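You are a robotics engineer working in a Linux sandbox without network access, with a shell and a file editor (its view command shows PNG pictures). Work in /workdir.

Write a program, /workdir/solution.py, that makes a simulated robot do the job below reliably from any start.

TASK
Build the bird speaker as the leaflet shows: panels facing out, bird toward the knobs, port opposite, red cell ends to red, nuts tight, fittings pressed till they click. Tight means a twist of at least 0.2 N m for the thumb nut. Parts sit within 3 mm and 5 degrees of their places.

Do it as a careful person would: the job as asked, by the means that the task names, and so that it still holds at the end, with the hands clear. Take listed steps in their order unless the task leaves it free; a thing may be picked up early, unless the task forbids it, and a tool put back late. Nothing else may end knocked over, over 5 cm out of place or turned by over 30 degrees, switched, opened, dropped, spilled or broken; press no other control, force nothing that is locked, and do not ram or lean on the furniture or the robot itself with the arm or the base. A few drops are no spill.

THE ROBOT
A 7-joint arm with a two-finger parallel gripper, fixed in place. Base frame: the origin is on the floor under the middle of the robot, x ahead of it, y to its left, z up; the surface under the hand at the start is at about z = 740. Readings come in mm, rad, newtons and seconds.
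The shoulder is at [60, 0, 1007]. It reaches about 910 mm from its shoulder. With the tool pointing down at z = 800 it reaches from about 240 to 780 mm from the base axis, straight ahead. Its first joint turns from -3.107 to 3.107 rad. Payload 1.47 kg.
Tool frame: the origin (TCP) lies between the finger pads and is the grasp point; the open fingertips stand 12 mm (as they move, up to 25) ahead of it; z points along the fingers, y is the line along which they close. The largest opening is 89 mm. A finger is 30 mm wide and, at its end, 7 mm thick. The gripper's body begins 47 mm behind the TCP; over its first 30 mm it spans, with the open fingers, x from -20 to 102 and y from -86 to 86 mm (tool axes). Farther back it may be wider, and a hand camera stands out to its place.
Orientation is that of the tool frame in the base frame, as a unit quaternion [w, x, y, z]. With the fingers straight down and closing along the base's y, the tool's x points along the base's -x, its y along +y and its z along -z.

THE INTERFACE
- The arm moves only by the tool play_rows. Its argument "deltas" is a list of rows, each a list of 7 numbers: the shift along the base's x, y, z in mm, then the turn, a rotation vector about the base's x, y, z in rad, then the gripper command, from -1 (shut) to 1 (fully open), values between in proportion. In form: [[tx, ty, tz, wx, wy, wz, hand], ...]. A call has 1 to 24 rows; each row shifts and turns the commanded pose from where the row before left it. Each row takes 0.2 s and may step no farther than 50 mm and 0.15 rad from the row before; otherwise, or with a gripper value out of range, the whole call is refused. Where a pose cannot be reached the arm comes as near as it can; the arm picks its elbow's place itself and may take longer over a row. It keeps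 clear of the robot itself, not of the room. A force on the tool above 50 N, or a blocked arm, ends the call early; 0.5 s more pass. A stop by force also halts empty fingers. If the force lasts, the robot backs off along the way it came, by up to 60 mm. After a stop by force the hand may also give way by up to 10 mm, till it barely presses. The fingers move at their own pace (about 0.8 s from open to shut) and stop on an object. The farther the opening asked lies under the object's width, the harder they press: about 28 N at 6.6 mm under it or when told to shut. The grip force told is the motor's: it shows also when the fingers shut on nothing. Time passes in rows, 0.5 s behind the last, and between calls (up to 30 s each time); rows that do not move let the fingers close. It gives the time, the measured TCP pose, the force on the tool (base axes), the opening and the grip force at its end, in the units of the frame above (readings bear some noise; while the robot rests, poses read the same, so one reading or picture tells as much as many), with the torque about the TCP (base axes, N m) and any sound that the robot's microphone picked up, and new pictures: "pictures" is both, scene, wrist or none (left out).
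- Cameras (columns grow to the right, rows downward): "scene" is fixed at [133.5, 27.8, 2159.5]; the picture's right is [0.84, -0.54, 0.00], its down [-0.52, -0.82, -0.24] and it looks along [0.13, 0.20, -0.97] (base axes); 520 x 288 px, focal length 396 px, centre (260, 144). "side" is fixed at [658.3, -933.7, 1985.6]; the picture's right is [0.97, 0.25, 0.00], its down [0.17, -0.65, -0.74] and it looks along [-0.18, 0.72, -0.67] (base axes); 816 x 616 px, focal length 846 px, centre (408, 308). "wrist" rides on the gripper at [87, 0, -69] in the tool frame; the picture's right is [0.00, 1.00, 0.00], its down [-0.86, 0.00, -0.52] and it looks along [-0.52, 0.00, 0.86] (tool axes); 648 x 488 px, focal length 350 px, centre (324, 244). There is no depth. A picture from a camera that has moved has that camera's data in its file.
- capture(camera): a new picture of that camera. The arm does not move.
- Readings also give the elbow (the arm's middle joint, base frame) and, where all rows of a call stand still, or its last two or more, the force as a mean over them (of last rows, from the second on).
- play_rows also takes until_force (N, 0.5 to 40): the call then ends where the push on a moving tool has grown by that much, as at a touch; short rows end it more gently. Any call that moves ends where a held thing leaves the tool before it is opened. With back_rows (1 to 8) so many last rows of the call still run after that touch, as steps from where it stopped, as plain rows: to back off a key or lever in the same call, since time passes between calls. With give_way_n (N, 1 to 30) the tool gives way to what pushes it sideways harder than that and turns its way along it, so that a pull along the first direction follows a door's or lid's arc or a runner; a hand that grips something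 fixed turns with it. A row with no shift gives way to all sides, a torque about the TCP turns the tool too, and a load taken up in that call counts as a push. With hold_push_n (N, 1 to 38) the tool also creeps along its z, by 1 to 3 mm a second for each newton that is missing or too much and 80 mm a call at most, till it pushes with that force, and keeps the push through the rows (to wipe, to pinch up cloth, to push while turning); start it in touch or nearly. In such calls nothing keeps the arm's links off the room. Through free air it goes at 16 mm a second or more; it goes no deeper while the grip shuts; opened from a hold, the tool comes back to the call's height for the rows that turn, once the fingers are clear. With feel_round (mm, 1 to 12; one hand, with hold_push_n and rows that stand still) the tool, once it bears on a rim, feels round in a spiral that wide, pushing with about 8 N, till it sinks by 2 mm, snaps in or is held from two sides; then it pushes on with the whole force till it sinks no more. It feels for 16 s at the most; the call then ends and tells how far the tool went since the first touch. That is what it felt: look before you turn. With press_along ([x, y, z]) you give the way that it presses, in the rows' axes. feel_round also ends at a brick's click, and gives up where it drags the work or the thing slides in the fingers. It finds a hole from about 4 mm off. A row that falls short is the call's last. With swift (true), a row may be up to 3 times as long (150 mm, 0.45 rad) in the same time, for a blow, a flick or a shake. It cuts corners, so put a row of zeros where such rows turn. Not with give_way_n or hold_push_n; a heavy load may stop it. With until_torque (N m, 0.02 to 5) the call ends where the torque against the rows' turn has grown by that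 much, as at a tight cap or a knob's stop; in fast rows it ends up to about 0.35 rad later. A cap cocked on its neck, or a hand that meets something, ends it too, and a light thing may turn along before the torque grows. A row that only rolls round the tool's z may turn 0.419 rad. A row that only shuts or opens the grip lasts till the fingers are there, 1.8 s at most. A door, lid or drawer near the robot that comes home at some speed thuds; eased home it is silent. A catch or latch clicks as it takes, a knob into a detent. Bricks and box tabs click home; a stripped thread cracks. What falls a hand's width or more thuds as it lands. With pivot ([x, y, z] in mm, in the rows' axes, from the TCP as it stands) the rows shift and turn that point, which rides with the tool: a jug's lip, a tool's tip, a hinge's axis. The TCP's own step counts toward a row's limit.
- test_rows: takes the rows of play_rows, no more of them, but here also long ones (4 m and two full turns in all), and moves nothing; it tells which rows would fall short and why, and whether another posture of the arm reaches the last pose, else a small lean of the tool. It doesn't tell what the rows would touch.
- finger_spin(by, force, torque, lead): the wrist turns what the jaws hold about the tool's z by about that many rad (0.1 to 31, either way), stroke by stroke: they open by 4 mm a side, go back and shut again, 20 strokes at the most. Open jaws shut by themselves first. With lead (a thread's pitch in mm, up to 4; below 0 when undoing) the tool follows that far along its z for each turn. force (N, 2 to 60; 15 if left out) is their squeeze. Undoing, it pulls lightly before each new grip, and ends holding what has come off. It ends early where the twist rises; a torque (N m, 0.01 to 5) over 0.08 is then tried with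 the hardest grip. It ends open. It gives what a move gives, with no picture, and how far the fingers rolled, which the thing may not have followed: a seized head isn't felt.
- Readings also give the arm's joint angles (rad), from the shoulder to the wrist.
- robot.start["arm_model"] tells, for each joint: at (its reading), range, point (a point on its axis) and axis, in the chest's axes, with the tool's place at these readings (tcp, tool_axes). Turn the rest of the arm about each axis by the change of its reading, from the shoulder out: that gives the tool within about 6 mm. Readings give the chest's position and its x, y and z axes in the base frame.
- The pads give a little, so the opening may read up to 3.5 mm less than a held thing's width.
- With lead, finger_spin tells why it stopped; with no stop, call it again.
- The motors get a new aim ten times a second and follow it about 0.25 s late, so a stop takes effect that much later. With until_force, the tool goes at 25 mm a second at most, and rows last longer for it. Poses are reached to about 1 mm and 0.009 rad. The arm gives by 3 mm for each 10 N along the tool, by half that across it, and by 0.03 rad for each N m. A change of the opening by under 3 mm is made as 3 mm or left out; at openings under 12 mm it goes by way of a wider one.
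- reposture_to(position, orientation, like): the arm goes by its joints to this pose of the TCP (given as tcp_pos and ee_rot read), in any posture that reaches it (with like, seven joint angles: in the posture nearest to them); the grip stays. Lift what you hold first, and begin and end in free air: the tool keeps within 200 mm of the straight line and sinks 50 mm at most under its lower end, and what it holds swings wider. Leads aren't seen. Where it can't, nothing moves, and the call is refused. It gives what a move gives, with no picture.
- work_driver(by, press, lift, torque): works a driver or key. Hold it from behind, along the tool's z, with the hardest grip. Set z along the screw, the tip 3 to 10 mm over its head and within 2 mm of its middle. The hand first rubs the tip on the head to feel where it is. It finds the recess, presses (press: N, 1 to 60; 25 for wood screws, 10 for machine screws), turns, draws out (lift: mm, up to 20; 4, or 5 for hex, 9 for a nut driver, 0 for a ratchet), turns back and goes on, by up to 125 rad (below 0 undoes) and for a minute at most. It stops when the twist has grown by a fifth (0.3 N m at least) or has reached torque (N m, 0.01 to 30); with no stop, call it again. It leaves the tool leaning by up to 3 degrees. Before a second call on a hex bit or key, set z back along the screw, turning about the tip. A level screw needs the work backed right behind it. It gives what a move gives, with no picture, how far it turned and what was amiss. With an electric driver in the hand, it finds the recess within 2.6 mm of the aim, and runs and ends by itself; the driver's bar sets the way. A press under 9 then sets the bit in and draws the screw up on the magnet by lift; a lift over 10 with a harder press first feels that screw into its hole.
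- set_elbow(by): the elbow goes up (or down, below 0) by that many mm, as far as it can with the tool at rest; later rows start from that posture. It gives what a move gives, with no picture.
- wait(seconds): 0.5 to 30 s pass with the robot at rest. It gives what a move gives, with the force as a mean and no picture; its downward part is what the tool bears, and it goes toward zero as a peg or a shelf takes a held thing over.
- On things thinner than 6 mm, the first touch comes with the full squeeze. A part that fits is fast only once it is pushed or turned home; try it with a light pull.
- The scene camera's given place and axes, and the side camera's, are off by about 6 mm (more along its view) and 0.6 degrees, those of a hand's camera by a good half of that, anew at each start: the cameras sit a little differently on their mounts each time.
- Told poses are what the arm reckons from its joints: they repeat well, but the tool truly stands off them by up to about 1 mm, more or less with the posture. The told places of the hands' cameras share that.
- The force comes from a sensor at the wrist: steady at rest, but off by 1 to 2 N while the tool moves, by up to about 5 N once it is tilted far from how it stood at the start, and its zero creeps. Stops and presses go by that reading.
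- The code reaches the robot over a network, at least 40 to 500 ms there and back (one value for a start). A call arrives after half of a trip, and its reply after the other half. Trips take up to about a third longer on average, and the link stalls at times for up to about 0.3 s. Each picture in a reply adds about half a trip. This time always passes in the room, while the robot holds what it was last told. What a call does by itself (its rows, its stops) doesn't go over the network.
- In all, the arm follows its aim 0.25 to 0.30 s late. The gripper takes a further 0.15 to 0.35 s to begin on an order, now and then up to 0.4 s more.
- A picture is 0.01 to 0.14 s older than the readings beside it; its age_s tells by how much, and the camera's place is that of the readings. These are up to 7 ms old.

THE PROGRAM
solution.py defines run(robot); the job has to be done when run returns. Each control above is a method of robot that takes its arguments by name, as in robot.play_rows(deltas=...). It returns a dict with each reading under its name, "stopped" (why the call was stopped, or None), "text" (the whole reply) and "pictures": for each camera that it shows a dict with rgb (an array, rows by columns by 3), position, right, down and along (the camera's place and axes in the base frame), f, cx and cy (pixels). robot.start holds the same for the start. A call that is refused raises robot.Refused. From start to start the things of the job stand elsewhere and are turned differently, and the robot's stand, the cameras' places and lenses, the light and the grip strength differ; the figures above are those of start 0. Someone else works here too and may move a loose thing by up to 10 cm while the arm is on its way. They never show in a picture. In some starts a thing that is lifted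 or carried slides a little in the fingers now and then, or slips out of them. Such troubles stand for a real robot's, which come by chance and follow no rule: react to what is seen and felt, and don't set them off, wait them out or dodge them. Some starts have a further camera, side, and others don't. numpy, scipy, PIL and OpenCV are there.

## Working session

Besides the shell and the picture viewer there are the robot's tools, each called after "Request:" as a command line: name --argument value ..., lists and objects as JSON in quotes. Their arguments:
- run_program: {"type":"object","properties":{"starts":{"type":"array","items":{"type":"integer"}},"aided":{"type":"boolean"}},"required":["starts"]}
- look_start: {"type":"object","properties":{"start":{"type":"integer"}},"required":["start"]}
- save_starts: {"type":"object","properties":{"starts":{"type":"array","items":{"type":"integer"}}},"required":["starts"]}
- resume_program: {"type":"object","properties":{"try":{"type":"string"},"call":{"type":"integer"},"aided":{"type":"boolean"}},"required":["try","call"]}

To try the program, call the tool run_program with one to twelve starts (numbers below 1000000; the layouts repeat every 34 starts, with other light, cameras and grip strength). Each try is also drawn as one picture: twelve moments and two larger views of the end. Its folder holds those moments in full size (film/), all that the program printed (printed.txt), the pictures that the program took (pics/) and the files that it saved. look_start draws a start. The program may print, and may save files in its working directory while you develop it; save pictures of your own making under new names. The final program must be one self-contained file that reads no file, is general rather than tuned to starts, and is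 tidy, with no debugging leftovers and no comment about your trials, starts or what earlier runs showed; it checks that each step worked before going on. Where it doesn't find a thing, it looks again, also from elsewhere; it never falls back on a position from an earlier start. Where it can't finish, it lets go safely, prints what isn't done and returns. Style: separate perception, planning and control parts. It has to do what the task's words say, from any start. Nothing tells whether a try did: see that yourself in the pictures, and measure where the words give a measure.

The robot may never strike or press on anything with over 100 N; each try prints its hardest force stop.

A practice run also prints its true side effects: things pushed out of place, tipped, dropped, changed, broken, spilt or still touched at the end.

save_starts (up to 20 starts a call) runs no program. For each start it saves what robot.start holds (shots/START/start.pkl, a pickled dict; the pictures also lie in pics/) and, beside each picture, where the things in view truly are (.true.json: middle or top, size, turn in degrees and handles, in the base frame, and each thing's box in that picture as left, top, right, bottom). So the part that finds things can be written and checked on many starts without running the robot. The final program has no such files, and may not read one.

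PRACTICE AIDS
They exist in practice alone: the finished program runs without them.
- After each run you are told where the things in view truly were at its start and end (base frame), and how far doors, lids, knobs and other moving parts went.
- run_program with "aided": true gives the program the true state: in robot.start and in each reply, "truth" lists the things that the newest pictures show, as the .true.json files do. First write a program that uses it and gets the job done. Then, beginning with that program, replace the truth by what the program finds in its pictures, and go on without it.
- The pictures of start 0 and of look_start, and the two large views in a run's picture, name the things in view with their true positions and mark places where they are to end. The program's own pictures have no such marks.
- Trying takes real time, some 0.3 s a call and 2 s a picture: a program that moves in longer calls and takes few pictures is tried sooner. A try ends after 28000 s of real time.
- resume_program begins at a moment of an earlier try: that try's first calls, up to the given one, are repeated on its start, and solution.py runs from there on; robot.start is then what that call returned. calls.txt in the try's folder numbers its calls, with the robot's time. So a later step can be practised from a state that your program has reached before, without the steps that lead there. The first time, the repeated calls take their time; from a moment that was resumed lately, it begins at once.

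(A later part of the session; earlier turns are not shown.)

```bash
cd /workdir; cat src/a_geometry.py src/b_parts.py
```

```text
import functools
import itertools
import re
from dataclasses import dataclass, field, replace

import cv2
import numpy as np
from scipy.spatial import ConvexHull, cKDTree
from scipy.spatial.transform import Rotation

# =============================================================================
# Geometry: poses are 4 x 4 matrices, lengths are mm and angles are rad
# =============================================================================

X, Y, Z = np.eye(3)


def pose(at=(0, 0, 0), turn=(0, 0, 0)):
    matrix = np.eye(4)
    matrix[:3, :3] = cv2.Rodrigues(np.array(turn, float))[0]
    matrix[:3, 3] = at
    return matrix


def flat(x, y, z, yaw=0.0):
    return pose((x, y, z), (0, 0, yaw))


def shifted(frame, by):
    return pose(by) @ frame


def turned(frame, yaw):
    """The frame turned about the vertical through its origin."""
    return flat(*frame[:3, 3], yaw) @ shifted(frame, -frame[:3, 3])


def turns(frame, yaws):
    return [turned(frame, yaw) for yaw in yaws]


def either_way(frame):
    return [frame, frame @ flat(0, 0, 0, np.pi)]


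def upright(frame):
    return flat(*frame[:3, 3], yaw_of(frame))


def inverse(frame):
    return np.linalg.inv(frame)


def carry(frame, points):
    return np.asarray(points, float) @ frame[:3, :3].T + frame[:3, 3]


def turn_of(frame):
    return Rotation.from_matrix(frame[:3, :3]).as_rotvec()


def twist_of(frame):
    return np.r_[frame[:3, 3], turn_of(frame)]


def yaw_of(frame):
    return np.arctan2(frame[1, 0], frame[0, 0])


def tilt_of(frame):
    return np.arccos(np.clip(frame[2, 2], -1, 1))


def wrap(angle):
    return (angle + np.pi) % (2 * np.pi) - np.pi


def norm(vectors):
    return np.linalg.norm(vectors, axis=-1)


def unit(vectors):
    return vectors / np.maximum(norm(vectors), 1e-9)[..., None]


def distance(a, b):
    return norm(a[:3, 3] - b[:3, 3])


def angle_between(a, b):
    return norm(turn_of(inverse(a) @ b))


def around(frame, things, radius):
    """Those pairs of a shape and its pose that lie within the radius of a frame."""
    return [(shape, place) for shape, place in things if distance(place, frame) < radius]


class Shape:
    """A rigid thing: the edges that show in pictures, and convex solids that hide and block."""

    def __init__(self, spacing=2.5):
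        self.spacing = spacing
        self.points = np.zeros((0, 3))
        self.tangents = np.zeros((0, 3))
        self.tubes = []
        self.solids = []
        self.pieces = []

    def _along(self, a, b):
        count = max(2, round(norm(b - a) / self.spacing + 0.013))
        margin = min(0.3, 1.0 / norm(b - a))
        points = a + np.linspace(margin, 1 - margin, count)[:, None] * (b - a)
        return points, np.tile(unit(b - a), (count, 1))

    def _add_edge(self, points, tangents):
        self.points = np.vstack([self.points, points])
        self.tangents = np.vstack([self.tangents, tangents])

    def line(self, a, b):
        self._add_edge(*self._along(np.array(a, float), np.array(b, float)))
        return self

    def outline(self, corners, z):
        for a, b in zip(corners, np.roll(corners, -1, axis=0)):
            self.line((*a, z), (*b, z))
        return self

    def rectangle(self, x, y, z):
        return self.outline([(x[0], y[0]), (x[1], y[0]), (x[1], y[1]), (x[0], y[1])], z)

    def ring(self, centre, radius, frame=np.eye(4)):
        count = max(12, round(2 * np.pi * radius / self.spacing))
        angle = np.arange(count) * 2 * np.pi / count
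        spokes = np.c_[np.cos(angle), np.sin(angle), np.zeros(count)]
        self._add_edge(carry(frame, centre + radius * spokes), np.cross(Z, spokes) @ frame[:3, :3].T)
        return self

    def _add_solid(self, normals, offsets, skin, frame):
        normals = normals @ frame[:3, :3].T
        self.solids.append(np.c_[normals, offsets + normals @ frame[:3, 3]])
        self.pieces.append(carry(frame, skin))

    def block(self, x, y, z, frame=np.eye(4)):
        """A box that hides and blocks, but adds no edges."""
        ticks = [np.linspace(*span, 2 + int((span[1] - span[0]) / 9)) for span in (x, y, z)]
        grid = np.stack(np.meshgrid(*ticks), -1).reshape(-1, 3)
        low, high = np.array([x, y, z], float).T
        skin = grid[((grid == low) | (grid == high)).any(axis=1)]
        self._add_solid(np.vstack([np.eye(3), -np.eye(3)]), np.r_[high, -low], skin, frame)
        return self

    def hull(self, skin):
        """The convex solid round some points; it adds no edges."""
        planes = np.unique(ConvexHull(skin).equations.round(6), axis=0)
        self._add_solid(planes[:, :3], -planes[:, 3], np.array(skin), np.eye(4))
        return self

    def box(self, x, y, z, foot=False):
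        self.block(x, y, z).rectangle(x, y, z[1])
        if foot:
            self.rectangle(x, y, z[0])
        for corner in itertools.product(x, y):
            self.line((*corner, z[0]), (*corner, z[1]))
        return self

    def cylinder(self, centre, radius, z, frame=np.eye(4), rims=(1,), sides=True):
        """A cylinder along the frame's z; rims names the ends whose edges show."""
        angle = np.arange(16) * np.pi / 8
        spokes = np.c_[np.cos(angle), np.sin(angle), np.zeros(16)]
        middle = np.r_[centre, 0.0]
        levels = np.linspace(*z, 2 + int((z[1] - z[0]) / 6))
        skin = np.vstack([middle + radius * spokes[::1 if radius > 8 else 4] + h * Z for h in levels])
        offsets = np.r_[spokes @ middle + 0.98 * radius, z[1], -z[0]]
        self._add_solid(np.vstack([spokes, Z, -Z]), offsets, skin, frame)
        for end in rims:
            self.ring(middle + z[end] * Z, radius, frame)
        if sides:
            self.tubes.append((*carry(frame, [middle + z[0] * Z, middle + z[1] * Z]), radius))
        return self

    def add(self, other, frame):
        self._add_edge(carry(frame, other.points), other.tangents @ frame[:3, :3].T)
        self.tubes += [(carry(frame, a), carry(frame, b), radius) for a, b, radius in other.tubes]
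        for planes, piece in zip(other.solids, other.pieces):
            self._add_solid(planes[:, :3], planes[:, 3], piece, frame)
        return self

    def edges_from(self, eye):
        """Edge points and their directions, with the outlines of cylinders as seen from the eye."""
        points, tangents = [self.points], [self.tangents]
        for a, b, radius in self.tubes:
            axis = unit(b - a)
            toward = eye - a - axis * ((eye - a) @ axis)
            cosine = min(radius / max(norm(toward), 1e-6), 1.0)
            for side in (-1, 1):
                spoke = cosine * unit(toward) + side * np.sqrt(1 - cosine ** 2) * np.cross(axis, unit(toward))
                on_line, along = self._along(a + radius * spoke, b + radius * spoke)
                points.append(on_line)
                tangents.append(along)
        return np.vstack(points), np.vstack(tangents)

    def skin(self):
        return np.vstack(self.pieces)

    def bounds(self):
        return self.skin.min(axis=0), self.skin.max(axis=0)

    def _planes(self):
        planes = np.vstack(self.solids)
        return planes[:, :3], planes[:, 3], np.cumsum([0] + [len(s) for s in self.solids[:-1]])

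    def hides(self, eye, points, margin):
        """Which of the points lie behind the solids, grown by the margin, as seen from the eye."""
        normals, offsets, starts = self._planes
        room = offsets + margin - normals @ eye
        rate = (points - eye) @ normals.T
        crossing = room / np.where(np.abs(rate) < 1e-9, 1e-9, rate)
        enters = np.maximum.reduceat(np.where(rate < -1e-9, crossing, 0.0), starts, axis=1)
        leaves = np.minimum.reduceat(np.where(rate < -1e-9, 1.0, crossing), starts, axis=1)
        return (enters < np.minimum(leaves, 1.0)).any(axis=1)

    def gap_to(self, points):
        """A lower bound of each point's distance from the solids; below 0 inside."""
        normals, offsets, starts = self._planes
        return np.maximum.reduceat(points @ normals.T - offsets, starts, axis=1).min(axis=1)

    def least_gap(self, points, limit):
        """The smallest of these distances, if it lies under the limit."""
        low, high = self.bounds
        close = points[((points > low - limit) & (points < high + limit)).all(axis=1)]
        return min(self.gap_to(close).min(), limit) if len(close) else limit


def gap_between(shape, frame, obstacles, limit=12.0):
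    for other, place in obstacles:
        relative = inverse(place) @ frame
        limit = other.least_gap(carry(relative, shape.skin), limit)
        limit = shape.least_gap(carry(inverse(relative), other.skin), limit)
    return limit


# =============================================================================
# The kit and the hand: shapes, colours, grips and places
# =============================================================================

SIGNS = ((-1, -1), (1, -1), (1, 1), (-1, 1))
ROD, ROD_TOP = 56.0, 139.0
DECK, POCKET, BOX_TOP = 24.0, 19.0, 129.0   # heights above the bench
TRAY_FLOOR, PANEL_SLOT_DEPTH, CARD_SLOT_DEPTH = 6.0, 8.0, 12.0
PANEL_SLOTS = [flat(x, y, TRAY_FLOOR) for y in (15, 100) for x in (-60, 60)]    # in the trays' frames
CARD_SLOT = flat(-78, -52, TRAY_FLOOR)
SLOT_LEAN = 0.14                            # so far a panel can lean in its slot
THREAD, THREAD_PITCH = 5.5, 1.0             # a nut takes hold so far above its seat
ALONG_X = pose(turn=(0, np.pi / 2, 0))      # lays a cylinder's axis along x
DOWNWARD = pose(turn=(np.pi, 0, 0))
CAMERA = pose((86.8, 0, -69.8), (0, -0.5437, 0)) @ flat(0, 0, 0, np.pi / 2)
FULL_OPENING = 88.8
WRIST = 247.0                               # so far behind the TCP the wrist stands out to one side

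# Colours against the bench's wood, as spans of log red, log red/green and log green/blue.
COLOURS = {
    "wood": [((-0.3, 0.15), (-0.04, 0.04), (-0.06, 0.08))],
    "walnut": [((-0.75, -0.05), (0.05, 0.22), (-0.22, -0.02))],
    "dark": [((-1.6, -0.35), (-0.01, 0.18), (-0.34, -0.1))],
    "yellow": [((-0.35, 0.45), (-0.08, 0.06), (0.17, 0.6))],
    "brass": [((-0.6, 0.45), (-0.14, 0.12), (0.22, 0.8)), ((0.3, 0.8), (-0.28, -0.16), (-0.35, 0.5))],
    "orange": [((-0.35, 0.35), (0.13, 0.28), (-0.04, 0.22))],
    "red": [((-0.8, 0.4), (0.32, 1.2), (-0.45, 0.0))],
    "blue": [((-1.6, -0.1), (-1.0, -0.38), (-0.95, -0.5))],
    "green": [((-1.8, -0.2), (-0.8, -0.24), (-0.22, 0.2))],
    "black": [((-2.5, -0.5), (-0.3, -0.08), (-0.5, -0.2))],
    "pale": [((0.12, 0.6), (-0.17, -0.06), (-0.22, -0.07))],
    "white": [((-0.1, 0.7), (-0.32, -0.14), (-0.4, -0.18))],
}


def finger_length(opening):
    """How far the fingertips stand ahead of the TCP."""
    return np.sqrt(55.0 ** 2 - (opening / 2 - 9) ** 2) - 30


def add_fingers(shape, opening):
    tip = finger_length(opening)
    for side in (-1, 1):
        shape.hull([(x, side * (opening / 2 + share * (7.5 + 0.45 * back)), tip - back) for x in np.linspace(-15.5, 15.5, 5)
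                    for share in (0, 1) for back in (0, 3, 6, 10, 15, 22, 30, 40, 52)])
        shape.block((-15.5, 15.5), sorted((side * opening / 2, side * (opening / 2 + 42))), (tip - 85, tip - 52))
    return shape


@functools.cache
def finger_shape(opening):
    return add_fingers(Shape(), opening)


def fingertip_edges(opening):
    """The outlines that the fingertips show to the hand's camera."""
    shape, tip = Shape(1.5), finger_length(opening)
    for side in (-1, 1):
        pad, back = side * (opening / 2 + 0.2), side * (opening / 2 + 7.45)
        shape.line((-10, pad, tip - 1.2), (10, pad, tip - 1.2)).line((-14.6, pad, tip - 24), (-14.6, pad, tip - 5))
        shape.line((15.45, back, tip - 13), (15.45, back, tip - 3))
    return shape.points, shape.tangents


@functools.cache
def hand_shape(opening):
    return (add_fingers(Shape(), opening).block((-22, 22), (-52, 52), (-77, -47))
            .block((-29, 29), (-52, 52), (-105, -77)).block((-52, -25), (-18, 18), (-130, -85))
            .block((68, 106), (-16, 16), (-100, -47)).block((29, 95), (-16, 16), (-170, -100))
            .cylinder((0, 0), 39, (-150, -105), rims=(), sides=False)
            .cylinder((0, 0), 48, (-290, -150), rims=(), sides=False)
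            .hull([(radius * np.cos(angle), radius * np.sin(angle), rise - WRIST) for angle in spaced(10)
                   for radius, rise in ((100, 50), (130, 15), (130, -15), (100, -50))]))


@dataclass(eq=False)
class Grip:
    tool: np.ndarray    # the tool's pose in the part's frame
    width: float
    room: float         # how much wider the fingers come
    cost: float
    tip: float = 0.0    # as they shut, the fingers tip the part by so much about its foot

    @property
    def coming(self):
        return self.width + self.room + 170 * abs(self.tip)

    @property
    def going(self):
        return self.width + 0.65 * self.room

    def tipped(self, frame):
        return frame @ pose(turn=self.tip * np.cross(self.tool[:3, 1], Z))

    def taking(self, frame):
        """The tool's pose as it takes a part that stands at this pose."""
        return self.tipped(frame) @ self.tool


def pinch(point, bite, width, room, yaws, tilts=(0.0,), floor=-np.inf, aside=0.0, cost=0.0):
    """Grips from above about a point that lies bite behind the fingertips, which stay over the floor.

    They tilt about the line along which the fingers close. With aside the point
    lies that far from the pads' middle, toward their lower corner."""
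    grips = []
    for yaw, tilt in itertools.product(yaws, tilts):
        height = max(point[2], floor + bite * np.cos(tilt) + (15.5 - aside) * abs(np.sin(tilt)))
        back = pose((aside * np.sign(tilt), 0, bite - finger_length(width)))
        tool = flat(*point[:2], height, yaw) @ DOWNWARD @ pose(turn=tilt * Y) @ back
        grips.append(Grip(tool, width, room, cost + 3 * abs(tilt)))
    return grips


def tipping(grips, *angles):
    return [replace(grip, tip=tip, cost=grip.cost + 12 * abs(tip)) for grip in grips for tip in both_ways(*angles)]


def thumb(top, yaws, tilts=(0.0,), shifts=(0.0,)):
    """Ways to press on a part's top with the shut fingers, shifted along their edge."""
    return [Grip(grip.tool @ pose(shift * X), 0.0, 0.0, 4 * grip.cost + 0.03 * abs(shift))
            for grip in pinch((0, 0, top), 0, 0, 0, yaws, tilts) for shift in shifts]


def spaced(count):
    return np.arange(count) * 2 * np.pi / count


def both_ways(*sizes):
    return (0.0, *sizes, *np.negative(sizes))


def patch(x, y, z, count=24):
    """Points strewn evenly through a box."""
    share = np.outer(np.arange(count) + 0.5, (0.8192, 0.6710, 0.5497)) % 1
    low, high = np.array([x, y, z], float).T
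    return low + share * (high - low)


def band(inner, outer, z, count=24):
    """Points strewn evenly over a flat ring."""
    angle, radius = np.arange(count) * 2.4, np.sqrt(np.linspace(inner ** 2, outer ** 2, count))
    return np.c_[radius * np.cos(angle), radius * np.sin(angle), np.full(count, z)]
< truncated lines 388-401 >
...s[0] - bite) + 0.1 * abs(aside))
            for yaw, pitch, bite, aside in itertools.product(yaws, spaced(48), bites, asides)]


def relief_grips(width):
    """Grips with a corner of the fingertips on the relief of a panel that lies on its back."""
    lying = pose(turn=-np.pi / 2 * X)
    grips = pinch(carry(lying, (0, -4, 47.1)), 3, width, 10, spaced(2), both_ways(0.4, 0.5, 0.6, 0.7, 0.8), floor=3.5, aside=12)
    return [replace(grip, tool=inverse(lying) @ grip.tool) for grip in grips]


@dataclass(eq=False)
class Fall:
    """What it takes to find a part that has fallen, and to set it upright again."""
    middle: tuple
    paint: list         # colours that it shows from any side
    turns: list         # the ways in which it may lie
    rests: list         # those in which it lies on a level floor, other than upright
    releases: list      # those in which it may be let go, the best first
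    grips: list = field(default_factory=list)
    mark: tuple = None  # two sets of points on one of its ends, and how far their colours differ at least


@dataclass(eq=False)
class Kind:
    name: str
    shape: Shape
    paint: list                     # pairs of a colour and points that show it
    symmetry: int                   # it looks the same this often in a turn about its z; 0 if round
    grips: list = field(default_factory=list)
    presses: list = field(default_factory=list)
    stands: float = TRAY_FLOOR      # its height above the bench in the tray
    leans: tuple = (0.0, 0.0)       # how far it may lean there, about its x and y
    guises: int = 1                 # so many turns about its z are told apart by edges, not by colour
    telltale: Shape = None          # the edges that tell them apart
    snug: float = 0.0               # the push that it takes to enter its seat
    fall: Fall = None
    slots: list = ()                # what holds it upright in its tray
    slot_depth: float = 0.0

    @property
    def radius(self):
        return norm(self.shape.skin[:, :2]).max()

    def lying(self, turn, floor):
        """Its pose when it is turned so and lies on a floor, with its middle over the origin."""
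        frame = turn @ pose(np.negative(self.fall.middle))
        return shifted(frame, (floor - carry(frame, self.shape.skin)[:, 2].min()) * Z)


def plinth_kind():
    shape = Shape(3).block((-77, 77), (-123, 77), (6, POCKET))
    shape.rectangle((-77, 77), (-124, 77), DECK).rectangle((-70.3, 70.3), (-122.4, -78), DECK + 0.35)
    near, far = ROD - 13.55, ROD + 13.55
    for x, y in (((-77, 77), (-124, -far)), ((-77, 77), (far, 77)), ((-77, 77), (-near, near)),
                 ((-near, near), (-far, far)), ((-77, -far), (-far, far)), ((far, 77), (-far, far))):
        shape.block(x, y, (6, DECK))
    for a, b in SIGNS:
        rod = (a * ROD, b * ROD)
        shape.cylinder(rod, 2.7, (POCKET, 127.6), rims=(0,)).cylinder(rod, 3.0, (127.6, ROD_TOP - 1), rims=(0,))
        shape.ring((*rod, ROD_TOP), 2.2)
        shape.rectangle((a * near, a * far), (b * near, b * far), DECK)
    shape.box((-25.2, 25.2), (-37.2, -26.8), (DECK, 32)).rectangle((-20.4, 20.4), (-33.05, -30.95), 32)
    for y in (-1, 30):
        bed = ((-37.4, 37.4), (y - 13, y + 13))
        shape.block(*bed, (DECK, 25.6)).rectangle(*bed, 25.6)
        for a in (-1, 1):
            shape.box(sorted((a * 33.3, a * 37)), (y - 8.8, y + 8.8), (25.6, 41.8))
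        for a, b in SIGNS:
            shape.box(sorted((a * 22.2, a * 27.9)), sorted((y + b * 9.7, y + b * 12.4)), (25.6, 35.8))
    for x in (-40, 40):
        shape.cylinder((x, -100), 6, (DECK, 25.8), sides=False).cylinder((x, -100), 2.7, (25.8, 37.6))
    deck = np.vstack([patch((-72, 72), (48, 74), (DECK, DECK)), patch((-72, 72), (-74, -42), (DECK, DECK))])
    paint = [("yellow", patch((-67, 67), (-119, -81), (DECK, DECK), 60)), ("walnut", deck)]
    return Kind("plinth", shape, paint, 1, pinch((0, -32, 30), 3.5, 10.4, 8, spaced(2), both_ways(0.2), floor=26), stands=0.0)


def leaflet_kind():
    lean = pose(turn=(-0.51, 0, 0))
    shape = Shape(8).block((-210, 210), (0, 4), (0, 297), lean)
    corners = carry(lean, [(-210, 0, 297), (-210, 0, 0), (210, 0, 0), (210, 0, 297)])
    for a, b in zip(corners, np.roll(corners, -1, axis=0)):
        shape.line(a, b)
    margin = np.vstack([patch((-205, 205), (0, 0), (6, 16), 40), *(patch((a * 195, a * 203), (0, 0), (6, 150)) for a in (-1, 1))])
    wood = np.vstack([patch((-205, 205), (-20, -8), (0, 0), 40), *(patch((a * 222, a * 235), (0, 15), (0, 0), 10) for a in (-1, 1))])
    return Kind("leaflet", shape, [("white", carry(lean, margin)), ("wood", wood)], symmetry=1, stands=0.0, leans=(0.05, 0.0))


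def slot_shape(length, gap, depth):
    shape = Shape(2)
    for a in (-1, 1):
        shape.box((-length / 2, length / 2), sorted((a * gap / 2, a * (gap / 2 + 6))), (0, depth), foot=True)
    return shape


def tray_kinds():
    case, fittings = Shape(4), Shape(4)
    for shape in (case, fittings):
        shape.rectangle((-130, 130), (-145, 145), 13).rectangle((-125, 125), (-140, 140), 13)
        for a in (-1, 1):
            shape.block(sorted((a * 125, a * 130)), (-145, 145), (0, 13)).block((-130, 130), sorted((a * 140, a * 145)), (0, 13))
    for slot in PANEL_SLOTS:
        case.add(slot_shape(80, 8.6, PANEL_SLOT_DEPTH), slot)
    for x in (-90, -30, 30, 90):
        case.cylinder((x, -92), 2.5, (TRAY_FLOOR, 18), rims=(0, 1))
    for x in (-80, 10):
        fittings.box((x - 4, x + 4), (0, 110), (TRAY_FLOOR, 16), foot=True)
    fittings.add(slot_shape(50, 2.2, CARD_SLOT_DEPTH), CARD_SLOT)
    return Kind("case tray", case, [], 1, stands=0.0), Kind("fittings tray", fittings, [], 1, stands=0.0)


def cell_kind():
    shape = Shape(2).cylinder((0, 0), 9, (-32.5, 31), ALONG_X, rims=(0, 1)).ring((0, 0, 19.2), 9.02, ALONG_X)
    paint = [("blue", patch((-29, 16), (-5, 5), (6, 7.5))), ("red", patch((22, 29), (-5, 5), (6, 7.5), 10))]
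    grips = [grip for x in both_ways(3) for bite in (6, 3.5)
             for grip in pinch((x, 0, 0), bite, 18, 5, spaced(2), cost=0.5 * (6 - bite))]
    inside = [("blue", patch((-29, 16), (-4, 4), (-4, 4))), ("red", patch((23, 28), (-4, 4), (-4, 4), 10))]
    fall = Fall((0, 0, 0), inside, tilts_about(Y, -np.pi / 2, np.pi / 2), [], about(Y, 0), all_round((0, 0, 0), 18, spaced(2), (9, 6, 3)))
    return Kind("cell", shape, paint, 1, grips, thumb(9, spaced(4), shifts=both_ways(6)), stands=15.0, leans=(0.0, 0.04), fall=fall)


def card_kind():
    shape = Shape(2).box((-30, 30), (-0.78, 0.78), (7.7, 51), foot=True).box((-14.3, 14.3), (-10.8, -0.78), (14.7, 35))
    shape.block((-20, 20), (-0.78, 0.78), (0, 7.7))
    for y in (-0.78, 0.78):
        shape.line((-20, y, 7.7), (-20, y, 0)).line((-20, y, 0), (20, y, 0)).line((20, y, 0), (20, y, 7.7))
    for x in (-22, 22):
        shape.cylinder((x, 24.3), 4, (0.78, 10), pose(turn=(np.pi / 2, 0, 0)))
    green = np.vstack([patch((-28, 28), (0, 0), (40, 49)), patch((-28, 28), (0, 0), (12, 49))])
    fall = Fall((0, 0, 27), [("green", green)], tilts_about(X, -np.pi / 2, np.pi / 2), about(X, -np.pi / 2, np.pi / 2),
                about(X, np.pi / 2, np.pi / 4), all_round((0, 0, 30), 60, np.pi / 2 + spaced(2), (6, 3, 0.5)))
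    return Kind("amplifier card", shape, [("green", green)], 1, pinch((0, 0, 46), 8, 1.6, 20, spaced(2)),
                thumb(51, np.pi / 4 + spaced(4)), leans=(0.05, 0.02), guises=2, telltale=shape, snug=12.0, fall=fall,
                slots=[CARD_SLOT], slot_depth=CARD_SLOT_DEPTH)


def post_kind():
    side, groove, depth = 13.0, 4.5, 6.8
    corners = [(-side, -side), (side, -side), (side, -groove), (depth, -groove), (depth, groove), (side, groove),
               (side, side), (groove, side), (groove, depth), (-groove, depth), (-groove, side), (-side, side)]
    shape = Shape(2.5).outline(corners, 100).ring((0, 0, 100), 3.45).outline(corners, 0)
    for corner in corners:
        shape.line((*corner, 0), (*corner, 100))
    for x, y in (((-side, depth), (-side, depth)), ((depth, side), (-side, -groove)),
                 ((-side, -groove), (depth, side)), ((groove, side), (groove, side))):
        shape.block(x, y, (0, 100))
    grips = tipping(pinch((0, 0, 86), 9, 26, 12, spaced(4), both_ways(0.25, 0.5, 0.75, 1.0)), 0.06, 0.12)
    paint = np.vstack([patch((-11, 11), (-11, 11), (100, 100)), patch((-11, 11), (-11, 11), (5, 95))])
    top = Shape(1.0).outline(corners, 100).block((-side, depth), (-side, depth), (0, 100))
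    fall = Fall((0, 0, 50), [("dark", patch((-8, 8), (-8, 8), (4, 96), 48))], tilts_about(Y, 0, np.pi / 2), about(Y, np.pi / 2),
                about(Y, 0, np.pi, np.pi / 2), all_round((0, 0, 50), 26, spaced(4), (9, 6, 3), both_ways(5)))
    return Kind("post", shape, [("dark", paint)], 1, grips, leans=(0.01, 0.01), guises=4, telltale=top, fall=fall)


def panel_kind():
    shape, ends = Shape(4).box((-48.25, 48.25), (-4, 4), (0, 94.2), foot=True), Shape(0.7)
    for x, z in itertools.product((-48.25, 48.25), (0, 94.2)):
        ends.line((x, -4, z), (x, 4, z))
    shape.add(ends, np.eye(4)).block((-36, 36), (-9, -4), (12, 82))
    grips = pinch((0, 0, 89), 5, 8, 14, spaced(2))
    for x, yaw in itertools.product((-1, 1), spaced(2)):
        outward = -x * np.cos(yaw)
        grips += pinch((0, 0, 92), 3, 8, 14, [yaw], [outward * 0.45])
        for reach, tilt in ((0, 0.25), (30, 0.25), (38, 0.5), (40, 0.75), (41, 1.0)):
            grips += pinch((x * reach, 0, 88), 6, 8, 14, [yaw], [outward * tilt], cost=0.02 * reach)
    fall = Fall((0, 0, 47.1), [("pale", patch((-45, 45), (0, 0), (3, 91), 60))], tilts_about(X, -np.pi / 2, 0),
                about(X, -np.pi / 2), about(X, -np.pi / 4, -np.pi / 2))
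    return Kind("panel", shape, [("pale", patch((-46, 46), (-2.5, 2.5), (94.2, 94.2), 40))], 1,
                tipping(grips, 0.06, 0.12, 0.18, 0.24, 0.3), leans=(0.06, 0.0), fall=fall, slots=PANEL_SLOTS, slot_depth=PANEL_SLOT_DEPTH)


def board_kind():
    shape = Shape(3).rectangle((-69, 69), (-69, 69), 10).rectangle((-69, 69), (-69, 69), 0)
    for radius in (23.1, 31.1, 32.9):
        shape.ring((0, 0, 10), radius)
    grips = []
    for (a, b), yaw in zip(SIGNS, spaced(4)):
        shape.ring((a * ROD, b * ROD, 10), 3.5).line((a * 69, b * 69, 0), (a * 69, b * 69, 10))
        shape.block((-69, 69), (17.6, 69), (0, 10), flat(0, 0, 0, yaw))
        grips += pinch(carry(flat(0, 0, 0, yaw), (0, 43.3, 5)), 9, 51.4, 10, yaw + spaced(2))
    paint = np.vstack([band(36, 64, 10, 40), *(patch((a * 62, a * 66), (b * 62, b * 66), (10, 10), 5) for a, b in SIGNS)])
    fall = Fall((0, 0, 5), [("orange", paint)], tilts_about(X, 0, np.pi / 4), [], about(X, 0), grips)
    return Kind("top board", shape, [("orange", paint)], 4, grips, stands=16.0, fall=fall)


def round_fall(height, width, paint, mark=None):
    return Fall((0, 0, height), paint, tilts_about(Y, 0, np.pi), about(Y, np.pi / 2, np.pi), about(Y, 0, 0.3, np.pi / 2, np.pi),
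                all_round((0, 0, height), width, spaced(2), (6, 4, 2, 0.5)), mark)


def bore_mark():
    return band(0, 1.8, -0.3, 8), band(4.4, 6, -0.3, 16), 0.3


def nut_kind():
    shape = Shape(2).cylinder((0, 0), 12.7, (3.5, 13.5), rims=(0, 1)).cylinder((0, 0), 7, (0, 3.5), rims=(0,), sides=False)
    return Kind("thumb nut", shape, [("brass", band(0, 10.5, 13.5))], 0, pinch((0, 0, 9.5), 7, 25.4, 8, spaced(24)), snug=5.0,
                fall=round_fall(8.5, 25.4, [("brass", band(5, 10.5, 8.5))], bore_mark()))


def speaker_kind():
    shape = Shape(2).cylinder((0, 0), 26.5, (28, 36), rims=(0, 1)).ring((0, 0, 36), 19.5)
    shape.cylinder((0, 0), 16.4, (0, 12), rims=(0, 1)).cylinder((0, 0), 15, (12, 28), rims=(), sides=False)
    grips = pinch((0, 0, 32), 2.5, 53, 10, spaced(24), both_ways(0.15, 0.3, 0.45, 0.6), floor=29, aside=8)
    inside = np.vstack([band(0, 13, 5), band(23, 25, 32)])
    return Kind("loudspeaker", shape, [("black", band(21.5, 25, 36, 40))], 0, grips, fall=round_fall(32, 53, [("black", inside)]))


def grille_kind():
    shape = Shape(2).cylinder((0, 0), 30, (0, 12.8), rims=(0, 1)).ring((0, 0, 13.3), 25.2)
    bars, gaps = (np.vstack([band(radius + shift, radius + shift, 13.1) for radius in (10, 15, 20)]) for shift in (0, 2.5))
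    return Kind("grille", shape, [("brass", band(26.5, 29, 13.3, 40))], 0,
                pinch((0, 0, 8), 5, 60, 10, spaced(24), both_ways(0.15, 0.3, 0.45), floor=2), thumb(13.3, spaced(24), both_ways(0.05)),
                fall=round_fall(6.4, 60, [("brass", band(27, 29, 6.4, 40))], (bars, gaps, 0.07)))


def knob_kind():
    shape = Shape(2).cylinder((0, 0), 12, (0, 15.3), rims=(0, 1)).ring((0, 0, 17), 10.3)
    grips = [grip for bite in (9, 5) for grip in
             pinch((0, 0, 14), bite, 24, 10, spaced(24), both_ways(0.08, 0.16, 0.3), floor=2.5, cost=0.3 * (9 - bite))]
    return Kind("knob", shape, [("red", band(0, 10, 16))], 0, grips, thumb(17, spaced(24), both_ways(0.06, 0.15), both_ways(7)),
                fall=round_fall(8.3, 24, [("red", band(4, 9, 8.3))], bore_mark()))


PLINTH, LEAFLET = plinth_kind(), leaflet_kind()
CASE_TRAY, FITTINGS_TRAY = tray_kinds()
CELL, CARD, POST, PANEL, BOARD = cell_kind(), card_kind(), post_kind(), panel_kind(), board_kind()
NUT, SPEAKER, GRILLE, KNOB = nut_kind(), speaker_kind(), grille_kind(), knob_kind()
FITTINGS, CASE = (BOARD, CELL, SPEAKER, GRILLE, NUT, KNOB, CARD), (PANEL, POST)
PARTS = FITTINGS + CASE
RELIEF_GRIPS = {"port": relief_grips(37), "rosette": relief_grips(70), "bird": relief_grips(72)}
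HOLDER_END = patch((34, 36.5), (-7, 7), (5.8, 5.8))     # the wall at a seated cell's red end


@dataclass(eq=False)
class Step:
    name: str
    kind: Kind
    seat: np.ndarray    # the part's pose in the plinth's frame
    mouth: float        # how far above the seat it meets what guides it
    face: str = ""
    catch: float = 0.0  # from this height over the seat it has to be pressed or screwed home


def leaflet_steps():
    corners = [(a * ROD, b * ROD) for a, b in SIGNS]

    def panel(face, yaw):
        return Step(face + " panel", PANEL, flat(0, 0, 0, yaw) @ flat(0, -ROD, DECK), POCKET + 100 - DECK, face)

    return [*(Step("cell", CELL, flat(0, y, 36.0), 15.0, catch=8.0) for y in (30, -1)),
            Step("amplifier card", CARD, flat(0, -32, 24.3), 7.7, catch=5.5),
            *(Step("post", POST, flat(*corner, POCKET, yaw), ROD_TOP - POCKET) for corner, yaw in zip(corners, spaced(4))),
            panel("port", np.pi), panel("bird", 0), panel("rosette", np.pi / 2), panel("rosette", -np.pi / 2),
            Step("top board", BOARD, flat(0, 0, BOX_TOP - 10), ROD_TOP - BOX_TOP + 10),
            *(Step("thumb nut", NUT, flat(*corner, BOX_TOP), ROD_TOP - BOX_TOP, catch=THREAD + 1.5) for corner in corners),
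            Step("loudspeaker", SPEAKER, flat(0, 0, BOX_TOP - 28.5), 28.5),
            Step("grille", GRILLE, flat(0, 0, BOX_TOP), 8.0, catch=6.0),
            *(Step("knob", KNOB, flat(x, -100, 25.8), 11.8, catch=10.0) for x in (-40, 40))]
```

```bash
cd /workdir; sed -n 140,162p src/b_parts.py; cat src/c_fit.py src/d_search.py
```

```text
def band(inner, outer, z, count=24):
    """Points strewn evenly over a flat ring."""
    angle, radius = np.arange(count) * 2.4, np.sqrt(np.linspace(inner ** 2, outer ** 2, count))
    return np.c_[radius * np.cos(angle), radius * np.sin(angle), np.full(count, z)]


def about(axis, *angles):
    return [pose(turn=angle * axis) for angle in angles]


def tilts_about(axis, least, most):
    return about(axis, *np.arange(least, most + 0.1, np.pi / 8))


def all_round(point, width, yaws, bites, asides=both_ways(4, 8, 11)):
    """Grips on a point from all round the line along which the fingers close."""
    return [Grip(flat(*point, yaw) @ DOWNWARD @ pose(turn=pitch * Y) @ pose((aside, 0, bite - finger_length(width))),
                 width, 14, 0.5 * (bites[0] - bite) + 0.1 * abs(aside))
            for yaw, pitch, bite, aside in itertools.product(yaws, spaced(48), bites, asides)]


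def relief_grips(width):
    """Grips with a corner of the fingertips on the relief of a panel that lies on its back."""

# =============================================================================
# Perception: fitting shapes to pictures
# =============================================================================


def camera_pose(picture):
    told = np.eye(4)
    told[:3] = np.column_stack([picture[key] for key in ("right", "down", "along", "position")])
    return pose(told[:3, 3], turn_of(told))


class View:
    """One picture of the hand's camera. The mount is the correction to the camera's told pose."""

    def __init__(self, picture, opening, mount):
        self.smooth = cv2.GaussianBlur(picture["rgb"].astype(np.float32), (0, 0), 0.7)
        self.size = np.array(self.smooth.shape[1::-1])
        self.focal = picture["f"]
        self.centre = np.array([picture["cx"], picture["cy"]]) - 0.5
        self.told = camera_pose(picture)
        self.tool = self.told @ inverse(CAMERA)
        self.opening = opening
        self.mount = mount
        self.carried = []       # shapes that ride with the tool and hide the bench, with their poses in it
        self.likenesses = {}

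    @property
    def camera(self):
        return self.told @ self.mount

    @property
    def eye(self):
        return self.camera[:3, 3]

    def project(self, points):
        local = carry(inverse(self.camera), points)
        return self.centre + self.focal * local[..., :2] / np.maximum(local[..., 2:], 1.0)

    def sample(self, image, pixels):
        pixels = pixels.astype(np.float32)
        return cv2.remap(image, pixels[..., 0], pixels[..., 1], cv2.INTER_LINEAR, borderMode=cv2.BORDER_REPLICATE)

    def lookup(self, image, points):
        pixels = np.clip(self.project(points) + 0.5, 0, self.size - 1).astype(int)
        return image[pixels[..., 1], pixels[..., 0]]

    def covered(self, shape, frame):
        """The pixels that a thing takes up."""
        mask = np.zeros(self.size[::-1], np.uint8)
        for piece in shape.pieces:
            pixels = np.clip(self.project(carry(frame, piece)), -5000, 5000)
            cv2.fillConvexPoly(mask, cv2.convexHull(np.round(pixels).astype(np.int32)), 1)
        return cv2.dilate(mask, np.ones((3, 3), np.uint8)) > 0

    def clear(self):
        """The pixels that show neither the fingers, nor what they carry, nor the picture's border."""
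        clear = np.pad(np.ones(self.size[::-1] - 10, bool), 5)
        for shape, held in [(finger_shape(round(self.opening)), np.eye(4)), *self.carried]:
            clear &= ~self.covered(shape, self.tool @ held)
        return clear

    def sees(self, points, others=()):
        """Which points lie in the picture, hidden neither by the fingers nor by the other things."""
        seen = self.lookup(self.clear, points)
        for shape, frame in others:
            back = inverse(frame)
            seen[seen] = ~shape.hides(carry(back, self.eye), carry(back, points[seen]), 0.8)
        return seen

    def tones(self):
        """Each pixel's colour against the bench's wood, which takes out exposure and colour cast."""
        logs = np.log(self.smooth + 8)
        tones = np.dstack([logs[..., 0], logs[..., 0] - logs[..., 1], logs[..., 1] - logs[..., 2]])
        lit = tones[::4, ::4][tones[::4, ::4, 0] > 4.6]
        wood = np.array([5.2, 0.23, 0.31])
        for width in (0.1, 0.07, 0.05, 0.04):
            alike = lit[norm(lit[:, 1:] - wood[1:]) < width]
            if len(alike) > 200:
                wood = np.median(alike, axis=0)
        return tones - wood.astype(np.float32)

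    def grain(self):
        """Each pixel's edge strength, 0 to 1, as a vector at twice the angle of the edge's normal."""
        scale = 8 * np.sqrt(self.smooth.mean(axis=2, keepdims=True) + 20)
        right, down = (cv2.Sobel(self.smooth, cv2.CV_32F, *order) / scale for order in ((1, 0), (0, 1)))
        doubled = np.dstack([(right ** 2 - down ** 2).sum(axis=2), (2 * right * down).sum(axis=2)])
        return cv2.GaussianBlur(doubled / (norm(doubled)[..., None] + 0.2), (0, 0), 1.0)

    def likeness(self, colour):
        """How well each pixel has the colour, 0 to 1."""
        if colour not in self.likenesses:
            misses = [np.maximum(np.abs(self.tones - spans.mean(axis=1)) - np.ptp(spans, axis=1) / 2, 0)
                      for spans in np.float32(COLOURS[colour])]
            self.likenesses[colour] = np.max([np.exp(-np.square(miss) @ np.float32([70, 800, 500])) for miss in misses], axis=0)
        return self.likenesses[colour]


def visible_edges(view, shape, frame, others):
    """The shape's edge points and directions that the view shows, in the shape's own frame."""
    eye = carry(inverse(frame), view.eye)
    points, tangents = shape.edges_from(eye)
    rays = unit(points - eye)
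    keep = ~shape.hides(eye, points, -0.15) & (norm(np.cross(rays, tangents)) > 0.25)
    keep[keep] = ~shape.hides(eye, points[keep] - 50 * rays[keep], 1.0)     # edges that merge with nearer ones
    keep[keep] = view.sees(carry(frame, points[keep]), others)
    return points[keep], tangents[keep]


def edge_normals(view, frame, points, tangents):
    pixels = view.project(carry(frame, points))
    along = unit(view.project(carry(frame, points + 0.1 * tangents)) - pixels)
    return pixels, along, along[:, ::-1] * (1, -1)


def match_edges(view, frame, points, tangents, reach):
    """Looks across each edge for a step in colour. Gives its offset in pixels and its strength, 0 to 1."""
    pixels, along, across = edge_normals(view, frame, points, tangents)
    span = np.ceil(2.2 * reach) + 1.5
    offsets = np.arange(-span, span + 0.1, 0.5)
    lines = pixels[:, None] + offsets[None, :, None] * across[:, None]
    colour = sum(view.sample(view.smooth, lines + k * along[:, None]) for k in (-1.5, 0, 1.5)) / 3
    step = norm(colour[:, 2:] - colour[:, :-2]) / np.sqrt(colour[:, 1:-1].mean(axis=2) + 20)
    left, middle, right = step[:, :-2], step[:, 1:-1], step[:, 2:]
    strength = np.where((middle > left) & (middle >= right), middle ** 2 / (middle ** 2 + 0.6 ** 2), 0)
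    offset = offsets[2:-2] + 0.25 * (right - left) / np.maximum(2 * middle - left - right, 1e-6)
    offset = np.where(strength > 0, offset, 0)
    best = np.argmax(strength * np.sqrt(middle) * np.exp(-0.5 * (offset / reach) ** 2), axis=1)
    rows = np.arange(len(points))
    return offset[rows, best], strength[rows, best], across


def edge_equations(view, frame, points, tangents, reach):
    """For each edge point: how far off it is in the picture, how surely so, and how that
    changes with a twist of the frame (six numbers) and of the camera (six more)."""
    offsets, strengths, across = match_edges(view, frame, points, tangents, reach)
    to_camera = inverse(view.camera) @ frame
    local = carry(to_camera, points)
    slope = np.c_[across, -(across * local[:, :2]).sum(axis=1) / local[:, 2]] * (view.focal / local[:, 2:])
    in_frame = slope @ to_camera[:3, :3]
    return np.c_[offsets, strengths, in_frame, np.cross(points, in_frame), -slope, -np.cross(local, slope)]


def robust_step(equations, spread, moved, reach):
    """The twist that best meets the equations, with little regard for stray edges."""
    offsets, strengths, rows = equations[:, 0], equations[:, 1], equations[:, 2:2 + len(spread)]
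    prior, change = 1 / np.square(spread), np.zeros(len(spread))
    for _ in range(3):
        weights = 0.5 * strengths / (1 + ((offsets - rows @ change) / (0.8 * reach)) ** 2) ** 2
        change = np.linalg.solve(rows.T @ (rows * weights[:, None]) + np.diag(prior),
                                 rows.T @ (weights * offsets) - prior * moved)
    return change


def narrowing(reach):
    return np.r_[np.geomspace(max(reach, 0.8), 0.8, 8), 0.8, 0.8]


@dataclass
class Fit:
    frame: np.ndarray
    support: float      # the share of the visible edges that the pictures confirm


def fit_shape(views, shape, guess, spread, others=(), reach=3.0, pivot=np.eye(4)):
    """Moves the shape till its edges lie on those in the views.

    spread tells how far the guess may be off, as a twist about the pivot, a frame on the shape."""
    frame, back = guess @ pivot, inverse(pivot)
    for turn, scale in enumerate(narrowing(reach)):
        if turn % 4 == 0:
            edges = [(view, *visible_edges(view, shape, frame @ back, others)) for view in views]
            edges = [(view, carry(back, points), tangents @ back[:3, :3].T) for view, points, tangents in edges if len(points)]
        if not edges:
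            return Fit(guess, 0.0)
        equations = np.vstack([edge_equations(view, frame, points, tangents, scale) for view, points, tangents in edges])
        change = robust_step(equations, spread, twist_of(inverse(guess @ pivot) @ frame), scale)
        frame = frame @ pose(change[:3], change[3:])
    return Fit(frame @ back, np.sum(equations[:, 1] * np.exp(-0.5 * (equations[:, 0] / 0.9) ** 2)) / (len(equations) + 5))


def fit_mount(views, shape, guess, reach):
    """Corrects the camera's mount, which the views share, by the fingertips and by a level thing in view."""
    frame, mount = guess, views[0].mount
    for scale in narrowing(reach):
        equations = []
        for view in views:
            points, tangents = visible_edges(view, shape, frame, ())
            if len(points):
                equations.append(edge_equations(view, frame, points, tangents, scale))
            fingers = edge_equations(view, view.tool, *fingertip_edges(view.opening), 2 * scale)
            equations.append(fingers * np.r_[0.5, 8, [0] * 6, [0.5] * 6])
        change = robust_step(np.vstack(equations), np.array([8, 8, 3, 1e-4, 1e-4, 0.05, 4, 4, 4, 0.015, 0.015, 0.015]),
                             np.r_[twist_of(inverse(guess) @ frame), twist_of(mount)], scale)
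        frame = frame @ pose(change[:3], change[3:6])
        mount[:] = mount @ pose(change[6:9], change[9:])
    return frame


# =============================================================================
# Perception: finding things
# =============================================================================

PLAIN_BACK = 0.022  # a panel's back shows less relief than this
UPRIGHT = 0.3       # a part that leans less is taken as it stands


def halo(points, width):
    """Points that ring the given ones round, at their top and at their foot."""
    angle = spaced(24)
    spokes = np.c_[np.cos(angle), np.sin(angle)]
    hull = cv2.convexHull((points[:, None, :2] + width * spokes).reshape(-1, 2).astype(np.float32))[:, 0]
    hull = np.vstack([hull, hull[:1]])
    run = np.r_[0, np.cumsum(norm(np.diff(hull, axis=0)))]
    ring = np.column_stack([np.interp(angle / (2 * np.pi) * run[-1], run, line) for line in hull.T])
    return np.vstack([np.c_[ring, np.full(len(ring), z)] for z in (points[:, 2].max(), points[:, 2].min())])


def colour_share(views, maps, points):
    """How well sets of points show a colour, over all the views that see them."""
    found, seen = 0.0, 0.1 * points.shape[-2]
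    for view, likeness in zip(views, maps):
        values = view.lookup(np.dstack([likeness * view.clear, view.clear]), points).sum(axis=-2)
        found, seen = found + values[..., 0], seen + values[..., 1]
    return found / seen


def colour_guesses(views, kind, rest, near, radius):
    """Poses at which the kind, resting so, has its colours and its surroundings don't; the best first."""
    size = norm(carry(rest, kind.shape.skin)[:, :2]).max()
    step = np.clip(size / 14, 3, 10)
    paint = [([view.likeness(colour) for view in views], carry(rest, points)) for colour, points in kind.paint]
    anchor = paint[0][1][0] * (1, 1, 0)
    ticks = np.arange(-radius, radius, step)
    grid = np.stack(np.meshgrid(ticks, ticks, [0.0]), -1).reshape(-1, 3)
    grid = grid[norm(grid) < radius] + (near[0], near[1], 0) + anchor
    grid = grid[colour_share(views, paint[0][0], (grid + paint[0][1][0] - anchor)[:, None]) > 0.3]
    repeats = kind.symmetry * kind.guises if abs(rest[2, 2]) > 0.99 else 1
    yaws = np.arange(0, 2 * np.pi / repeats, step / size) if repeats else [0.0]
    ring = halo(carry(rest, kind.shape.skin), 1.5 * step)
    guesses = []
    for yaw in yaws:
        turn = flat(0, 0, 0, yaw)
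        origins = grid - carry(turn, anchor)
        origins = origins[colour_share(views, paint[0][0], origins[:, None] + carry(turn, paint[0][1][1::5])) > 0.4]
        inside = [colour_share(views, maps, origins[:, None] + carry(turn, points)) for maps, points in paint]
        outside = colour_share(views, paint[0][0], origins[:, None] + carry(turn, ring))
        scores = np.prod(inside, axis=0) ** (1 / len(paint)) - 0.8 * outside
        guesses.append(np.c_[scores, origins[:, :2], np.full(len(scores), yaw)])
    guesses = np.vstack(guesses)
    guesses = guesses[guesses[:, 0] > 0.2]
    while len(guesses):
        score, x, y, yaw = guesses[np.argmax(guesses[:, 0])]
        yield score, flat(x, y, 0, yaw) @ rest
        guesses = guesses[norm(guesses[:, 1:3] - (x, y)) > 0.7 * size]


def edge_share(views, shape, frame, others, shifts=np.zeros((1, 3)), expected=0):
    """How well the shape's edge points, or the expected number of them, meet edges in the views; for each of the shifts."""
    met, count = np.zeros(len(shifts)), 0
    for view in views:
        points, tangents = visible_edges(view, shape, frame, others)
        stride, count = 1 + len(points) // 150, count + len(points)
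        points, tangents = points[::stride], tangents[::stride]
        right, down = edge_normals(view, frame, points, tangents)[2].T
        grain = view.lookup(view.grain, shifts[:, None] + carry(frame, points))
        met += stride * (grain[..., 0] @ (right ** 2 - down ** 2) + grain[..., 1] @ (2 * right * down))
    return met / (max(count, expected) + 5)


def edge_guesses(views, shape, frames, others, radius=12.0, step=2.0):
    """Poses near those of a series at which the shape's edges show; the best first."""
    ticks = np.arange(-radius, radius + 0.1, step)
    shifts = np.stack(np.meshgrid(ticks, ticks, [0.0]), -1).reshape(-1, 3)
    shares = np.array([edge_share(views, shape, frame, others, shifts) for frame in frames])
    best = shares.max(axis=1)
    peaks = np.flatnonzero((best >= np.roll(best, 1)) & (best >= np.roll(best, -1)))
    return [shifted(frames[peak], shifts[np.argmax(shares[peak])]) for peak in peaks[np.argsort(-best[peaks])]]


def fit_resting(views, kind, guess, others, shift, turn):
    """Fits a thing that rests as in the guess, but may be off by so much."""
    spread = [shift, shift, 0.3, kind.leans[0] + 1e-4, kind.leans[1] + 1e-4, turn if kind.symmetry else 1e-4]
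    return fit_shape(views, kind.shape, guess, spread, others, reach=max(0.7 * shift, 3))


def guise_shares(views, kind, frame, others):
    """How well each of the look-alike turns of a thing agrees with the views."""
    return np.array([edge_share(views, kind.telltale, frame @ flat(0, 0, 0, yaw), others)[0] for yaw in spaced(kind.guises)])


def overlaps(shape, frame, others):
    return any(np.mean(other.gap_to(carry(inverse(place) @ frame, shape.skin)) < 0.5) > 0.2
               for other, place in around(frame, others, 300))


def find(views, kind, rest, near, radius, count=1, others=()):
    """Up to so many things of a kind within the radius, each with its certainty; the most certain first."""
    found = []
    for score, guess in itertools.islice(colour_guesses(views, kind, rest, near, radius), count + 3):
        if overlaps(kind.shape, guess, others):
            continue
        close = around(guess, others, 250)
        starts = edge_guesses(views, kind.shape, turns(guess, spaced(48)), close)[:2] if kind.guises > 1 else [guess]
        fit = max((fit_resting(views, kind, start, close, 5 + kind.radius / 20, 0.1) for start in starts),
                  key=lambda fit: fit.support)
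        if kind.guises > 1:
            yaw = spaced(kind.guises)[np.argmax(guise_shares(views, kind, fit.frame, close))]
            fit = fit_resting(views, kind, fit.frame @ flat(0, 0, 0, yaw), close, 1.0, 0.03)
        found.append((score * fit.support, fit.frame))
    chosen = []
    for certainty, frame in sorted(found, key=lambda entry: -entry[0]):
        if not overlaps(kind.shape, frame, [(kind.shape, place) for _, place in chosen]):
            chosen.append((certainty, frame))
    return chosen[:count]


def reach_for(views, frame, shift):
    """How many pixels to search for edges that may be off by so many mm."""
    return max(0.7 * shift * np.mean([view.focal / distance(view.camera, frame) for view in views]), 3)


def fit_loose(views, kind, guess, others, shift=2.0, turn=0.04):
    """Fits a part that may lie anyhow."""
    return fit_shape(views, kind.shape, guess, [shift] * 3 + [turn] * 3, others, reach_for(views, guess, shift), pose(kind.fall.middle))


def fit_lying(views, kind, guess, others):
    """Fits a part that lies still on a level floor."""
    pivot = inverse(guess) @ pose(carry(guess, kind.fall.middle))
    for shift, turn in ((6, 0.2), (2, 0.05)):
        fit = fit_shape(views, kind.shape, guess, [shift, shift, 0.4, 0.02, 0.02, turn], others, reach_for(views, guess, shift), pivot)
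        guess = fit.frame
    return fit


def polish(views, kind, fit, others):
    """Starts anew from poses round a fit, whose edges may have caught on the wrong ones."""
    middle = pose(kind.fall.middle)
    nudges = [nudge for way in (X, Y, Z, -X, -Y, -Z) for nudge in (pose(3.5 * way), pose(turn=0.14 * way))]
    nudges += about(Z, *spaced(kind.guises)[1:])
    for _ in range(4):
        fits = [fit_loose(views, kind, fit.frame @ middle @ nudge @ inverse(middle), others, 3, 0.12) for nudge in nudges]
        best = max(fits, key=lambda fit: fit.support)
        if best.support < fit.support + 0.01:
            break
        fit = best
    return fit


def mark_evidence(views, kind, frame):
    """Above 0 if the views show the mark on a part's one end, below 0 if they should and don't."""
    if kind.fall.mark is None:
        return 0.0
    *sets, least = kind.fall.mark
    evidence = []
    for view in views:
        eye = carry(inverse(frame), view.eye)
        if abs(unit(eye)[2]) > 0.3 and not kind.shape.hides(eye, sets[0][:1], 0).any() and view.sees(carry(frame, sets[0])).all():
            first, second = (view.sample(view.tones, view.project(carry(frame, points))[None])[0].mean(axis=0) for points in sets)
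            evidence.append(norm(first - second) - least)
    return np.mean(evidence) if evidence else 0.0


def end_for_end(kind, frame):
    middle = pose(kind.fall.middle)
    return frame @ middle @ DOWNWARD @ inverse(middle)


def levelled(kind, frame):
    """A round part's pose, turned about its own axis so that its y lies level."""
    if kind is CELL:
        return frame @ pose(turn=-np.arctan2(frame[2, 1], frame[2, 2]) * X)
    if kind.symmetry or abs(frame[2, 2]) > np.cos(UPRIGHT):
        return frame
    return frame @ flat(0, 0, 0, np.arctan2(-frame[2, 1], -frame[2, 0]))


def fallen_guesses(views, kind, ways, floors, near, radius, others):
    """Poses at which a part shows its colours, lying in one of these ways; the best first."""
    anyhow, guesses = replace(kind, paint=kind.fall.paint, guises=1), []
    for turn, floor in itertools.product(ways, floors):
        found = itertools.islice(colour_guesses(views, anyhow, kind.lying(turn, floor), near, radius), 8)
        guesses += itertools.islice((entry for entry in found if not overlaps(kind.shape, entry[1], others)), 2)
    return [guess for _, guess in sorted(guesses, key=lambda entry: -entry[0])]


def fit_fallen(views, kind, guess, others):
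    close = around(guess, others, 350)
    fit = fit_loose(views, kind, fit_loose(views, kind, guess, close, 6, 0.25).frame, close, 3, 0.12)
    if kind.fall.mark:
        frame = max(fit.frame, end_for_end(kind, fit.frame), key=lambda frame: mark_evidence(views, kind, frame))
        fit = fit_loose(views, kind, frame, close)
    return fit


def relief_of(view, frame, shift=(0, 0)):
    """The lightness round the middle of a panel's face, by angle and radius."""
    radius, angle = np.meshgrid(np.arange(4.0, 35, 2), spaced(96))
    disc = np.dstack([shift[0] + radius * np.cos(angle), np.full(radius.shape, -5.5), shift[1] + 47 + radius * np.sin(angle)])
    return np.log(view.sample(view.smooth, view.project(carry(frame, disc))).mean(axis=2) + 8)


def read_panel(view, frame):
    """How much relief the near side of a panel shows, and which one it is."""
    readings = []
    for shift in itertools.product(range(-4, 5), range(-8, 9)):
        light = relief_of(view, frame, shift)
        waves = np.square(np.abs(np.fft.rfft(light[:, 4:], axis=0)) / len(light)).mean(axis=1)
        readings.append((np.sqrt(waves[3:].sum()), np.median(light[:, 11:]) - np.median(light[:, :7]),
                         (waves[8] + waves[16]) / waves[3:].sum()))
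    relief, dark_middle, eightfold = np.transpose(readings)
    note("panel", relief.min(), dark_middle.max(), eightfold.max())
    return relief.min(), "port" if dark_middle.max() > 0.5 else "rosette" if eightfold.max() > 0.27 else "bird"


def carving(view, frame):
    """Where a panel's face shows edges, as a picture at one pixel to the millimetre."""
    x, z = np.meshgrid(np.arange(-42.0, 43), np.arange(5.0, 90))
    light = np.log(view.sample(view.smooth, view.project(carry(frame, np.dstack([x, np.full(x.shape, -8.0), z])))).mean(axis=2) + 8)
    return cv2.GaussianBlur(np.sqrt(np.hypot(*np.gradient(light))), (0, 0), 1.5)


def same_carving(first, second):
    return cv2.matchTemplate(first, second[6:-6, 6:-6], cv2.TM_CCOEFF_NORMED).max()


def spun(frame, angle):
    """A panel's pose, turned in its own plane."""
    return frame @ pose(PANEL.fall.middle, angle * Y) @ pose(np.negative(PANEL.fall.middle))
```

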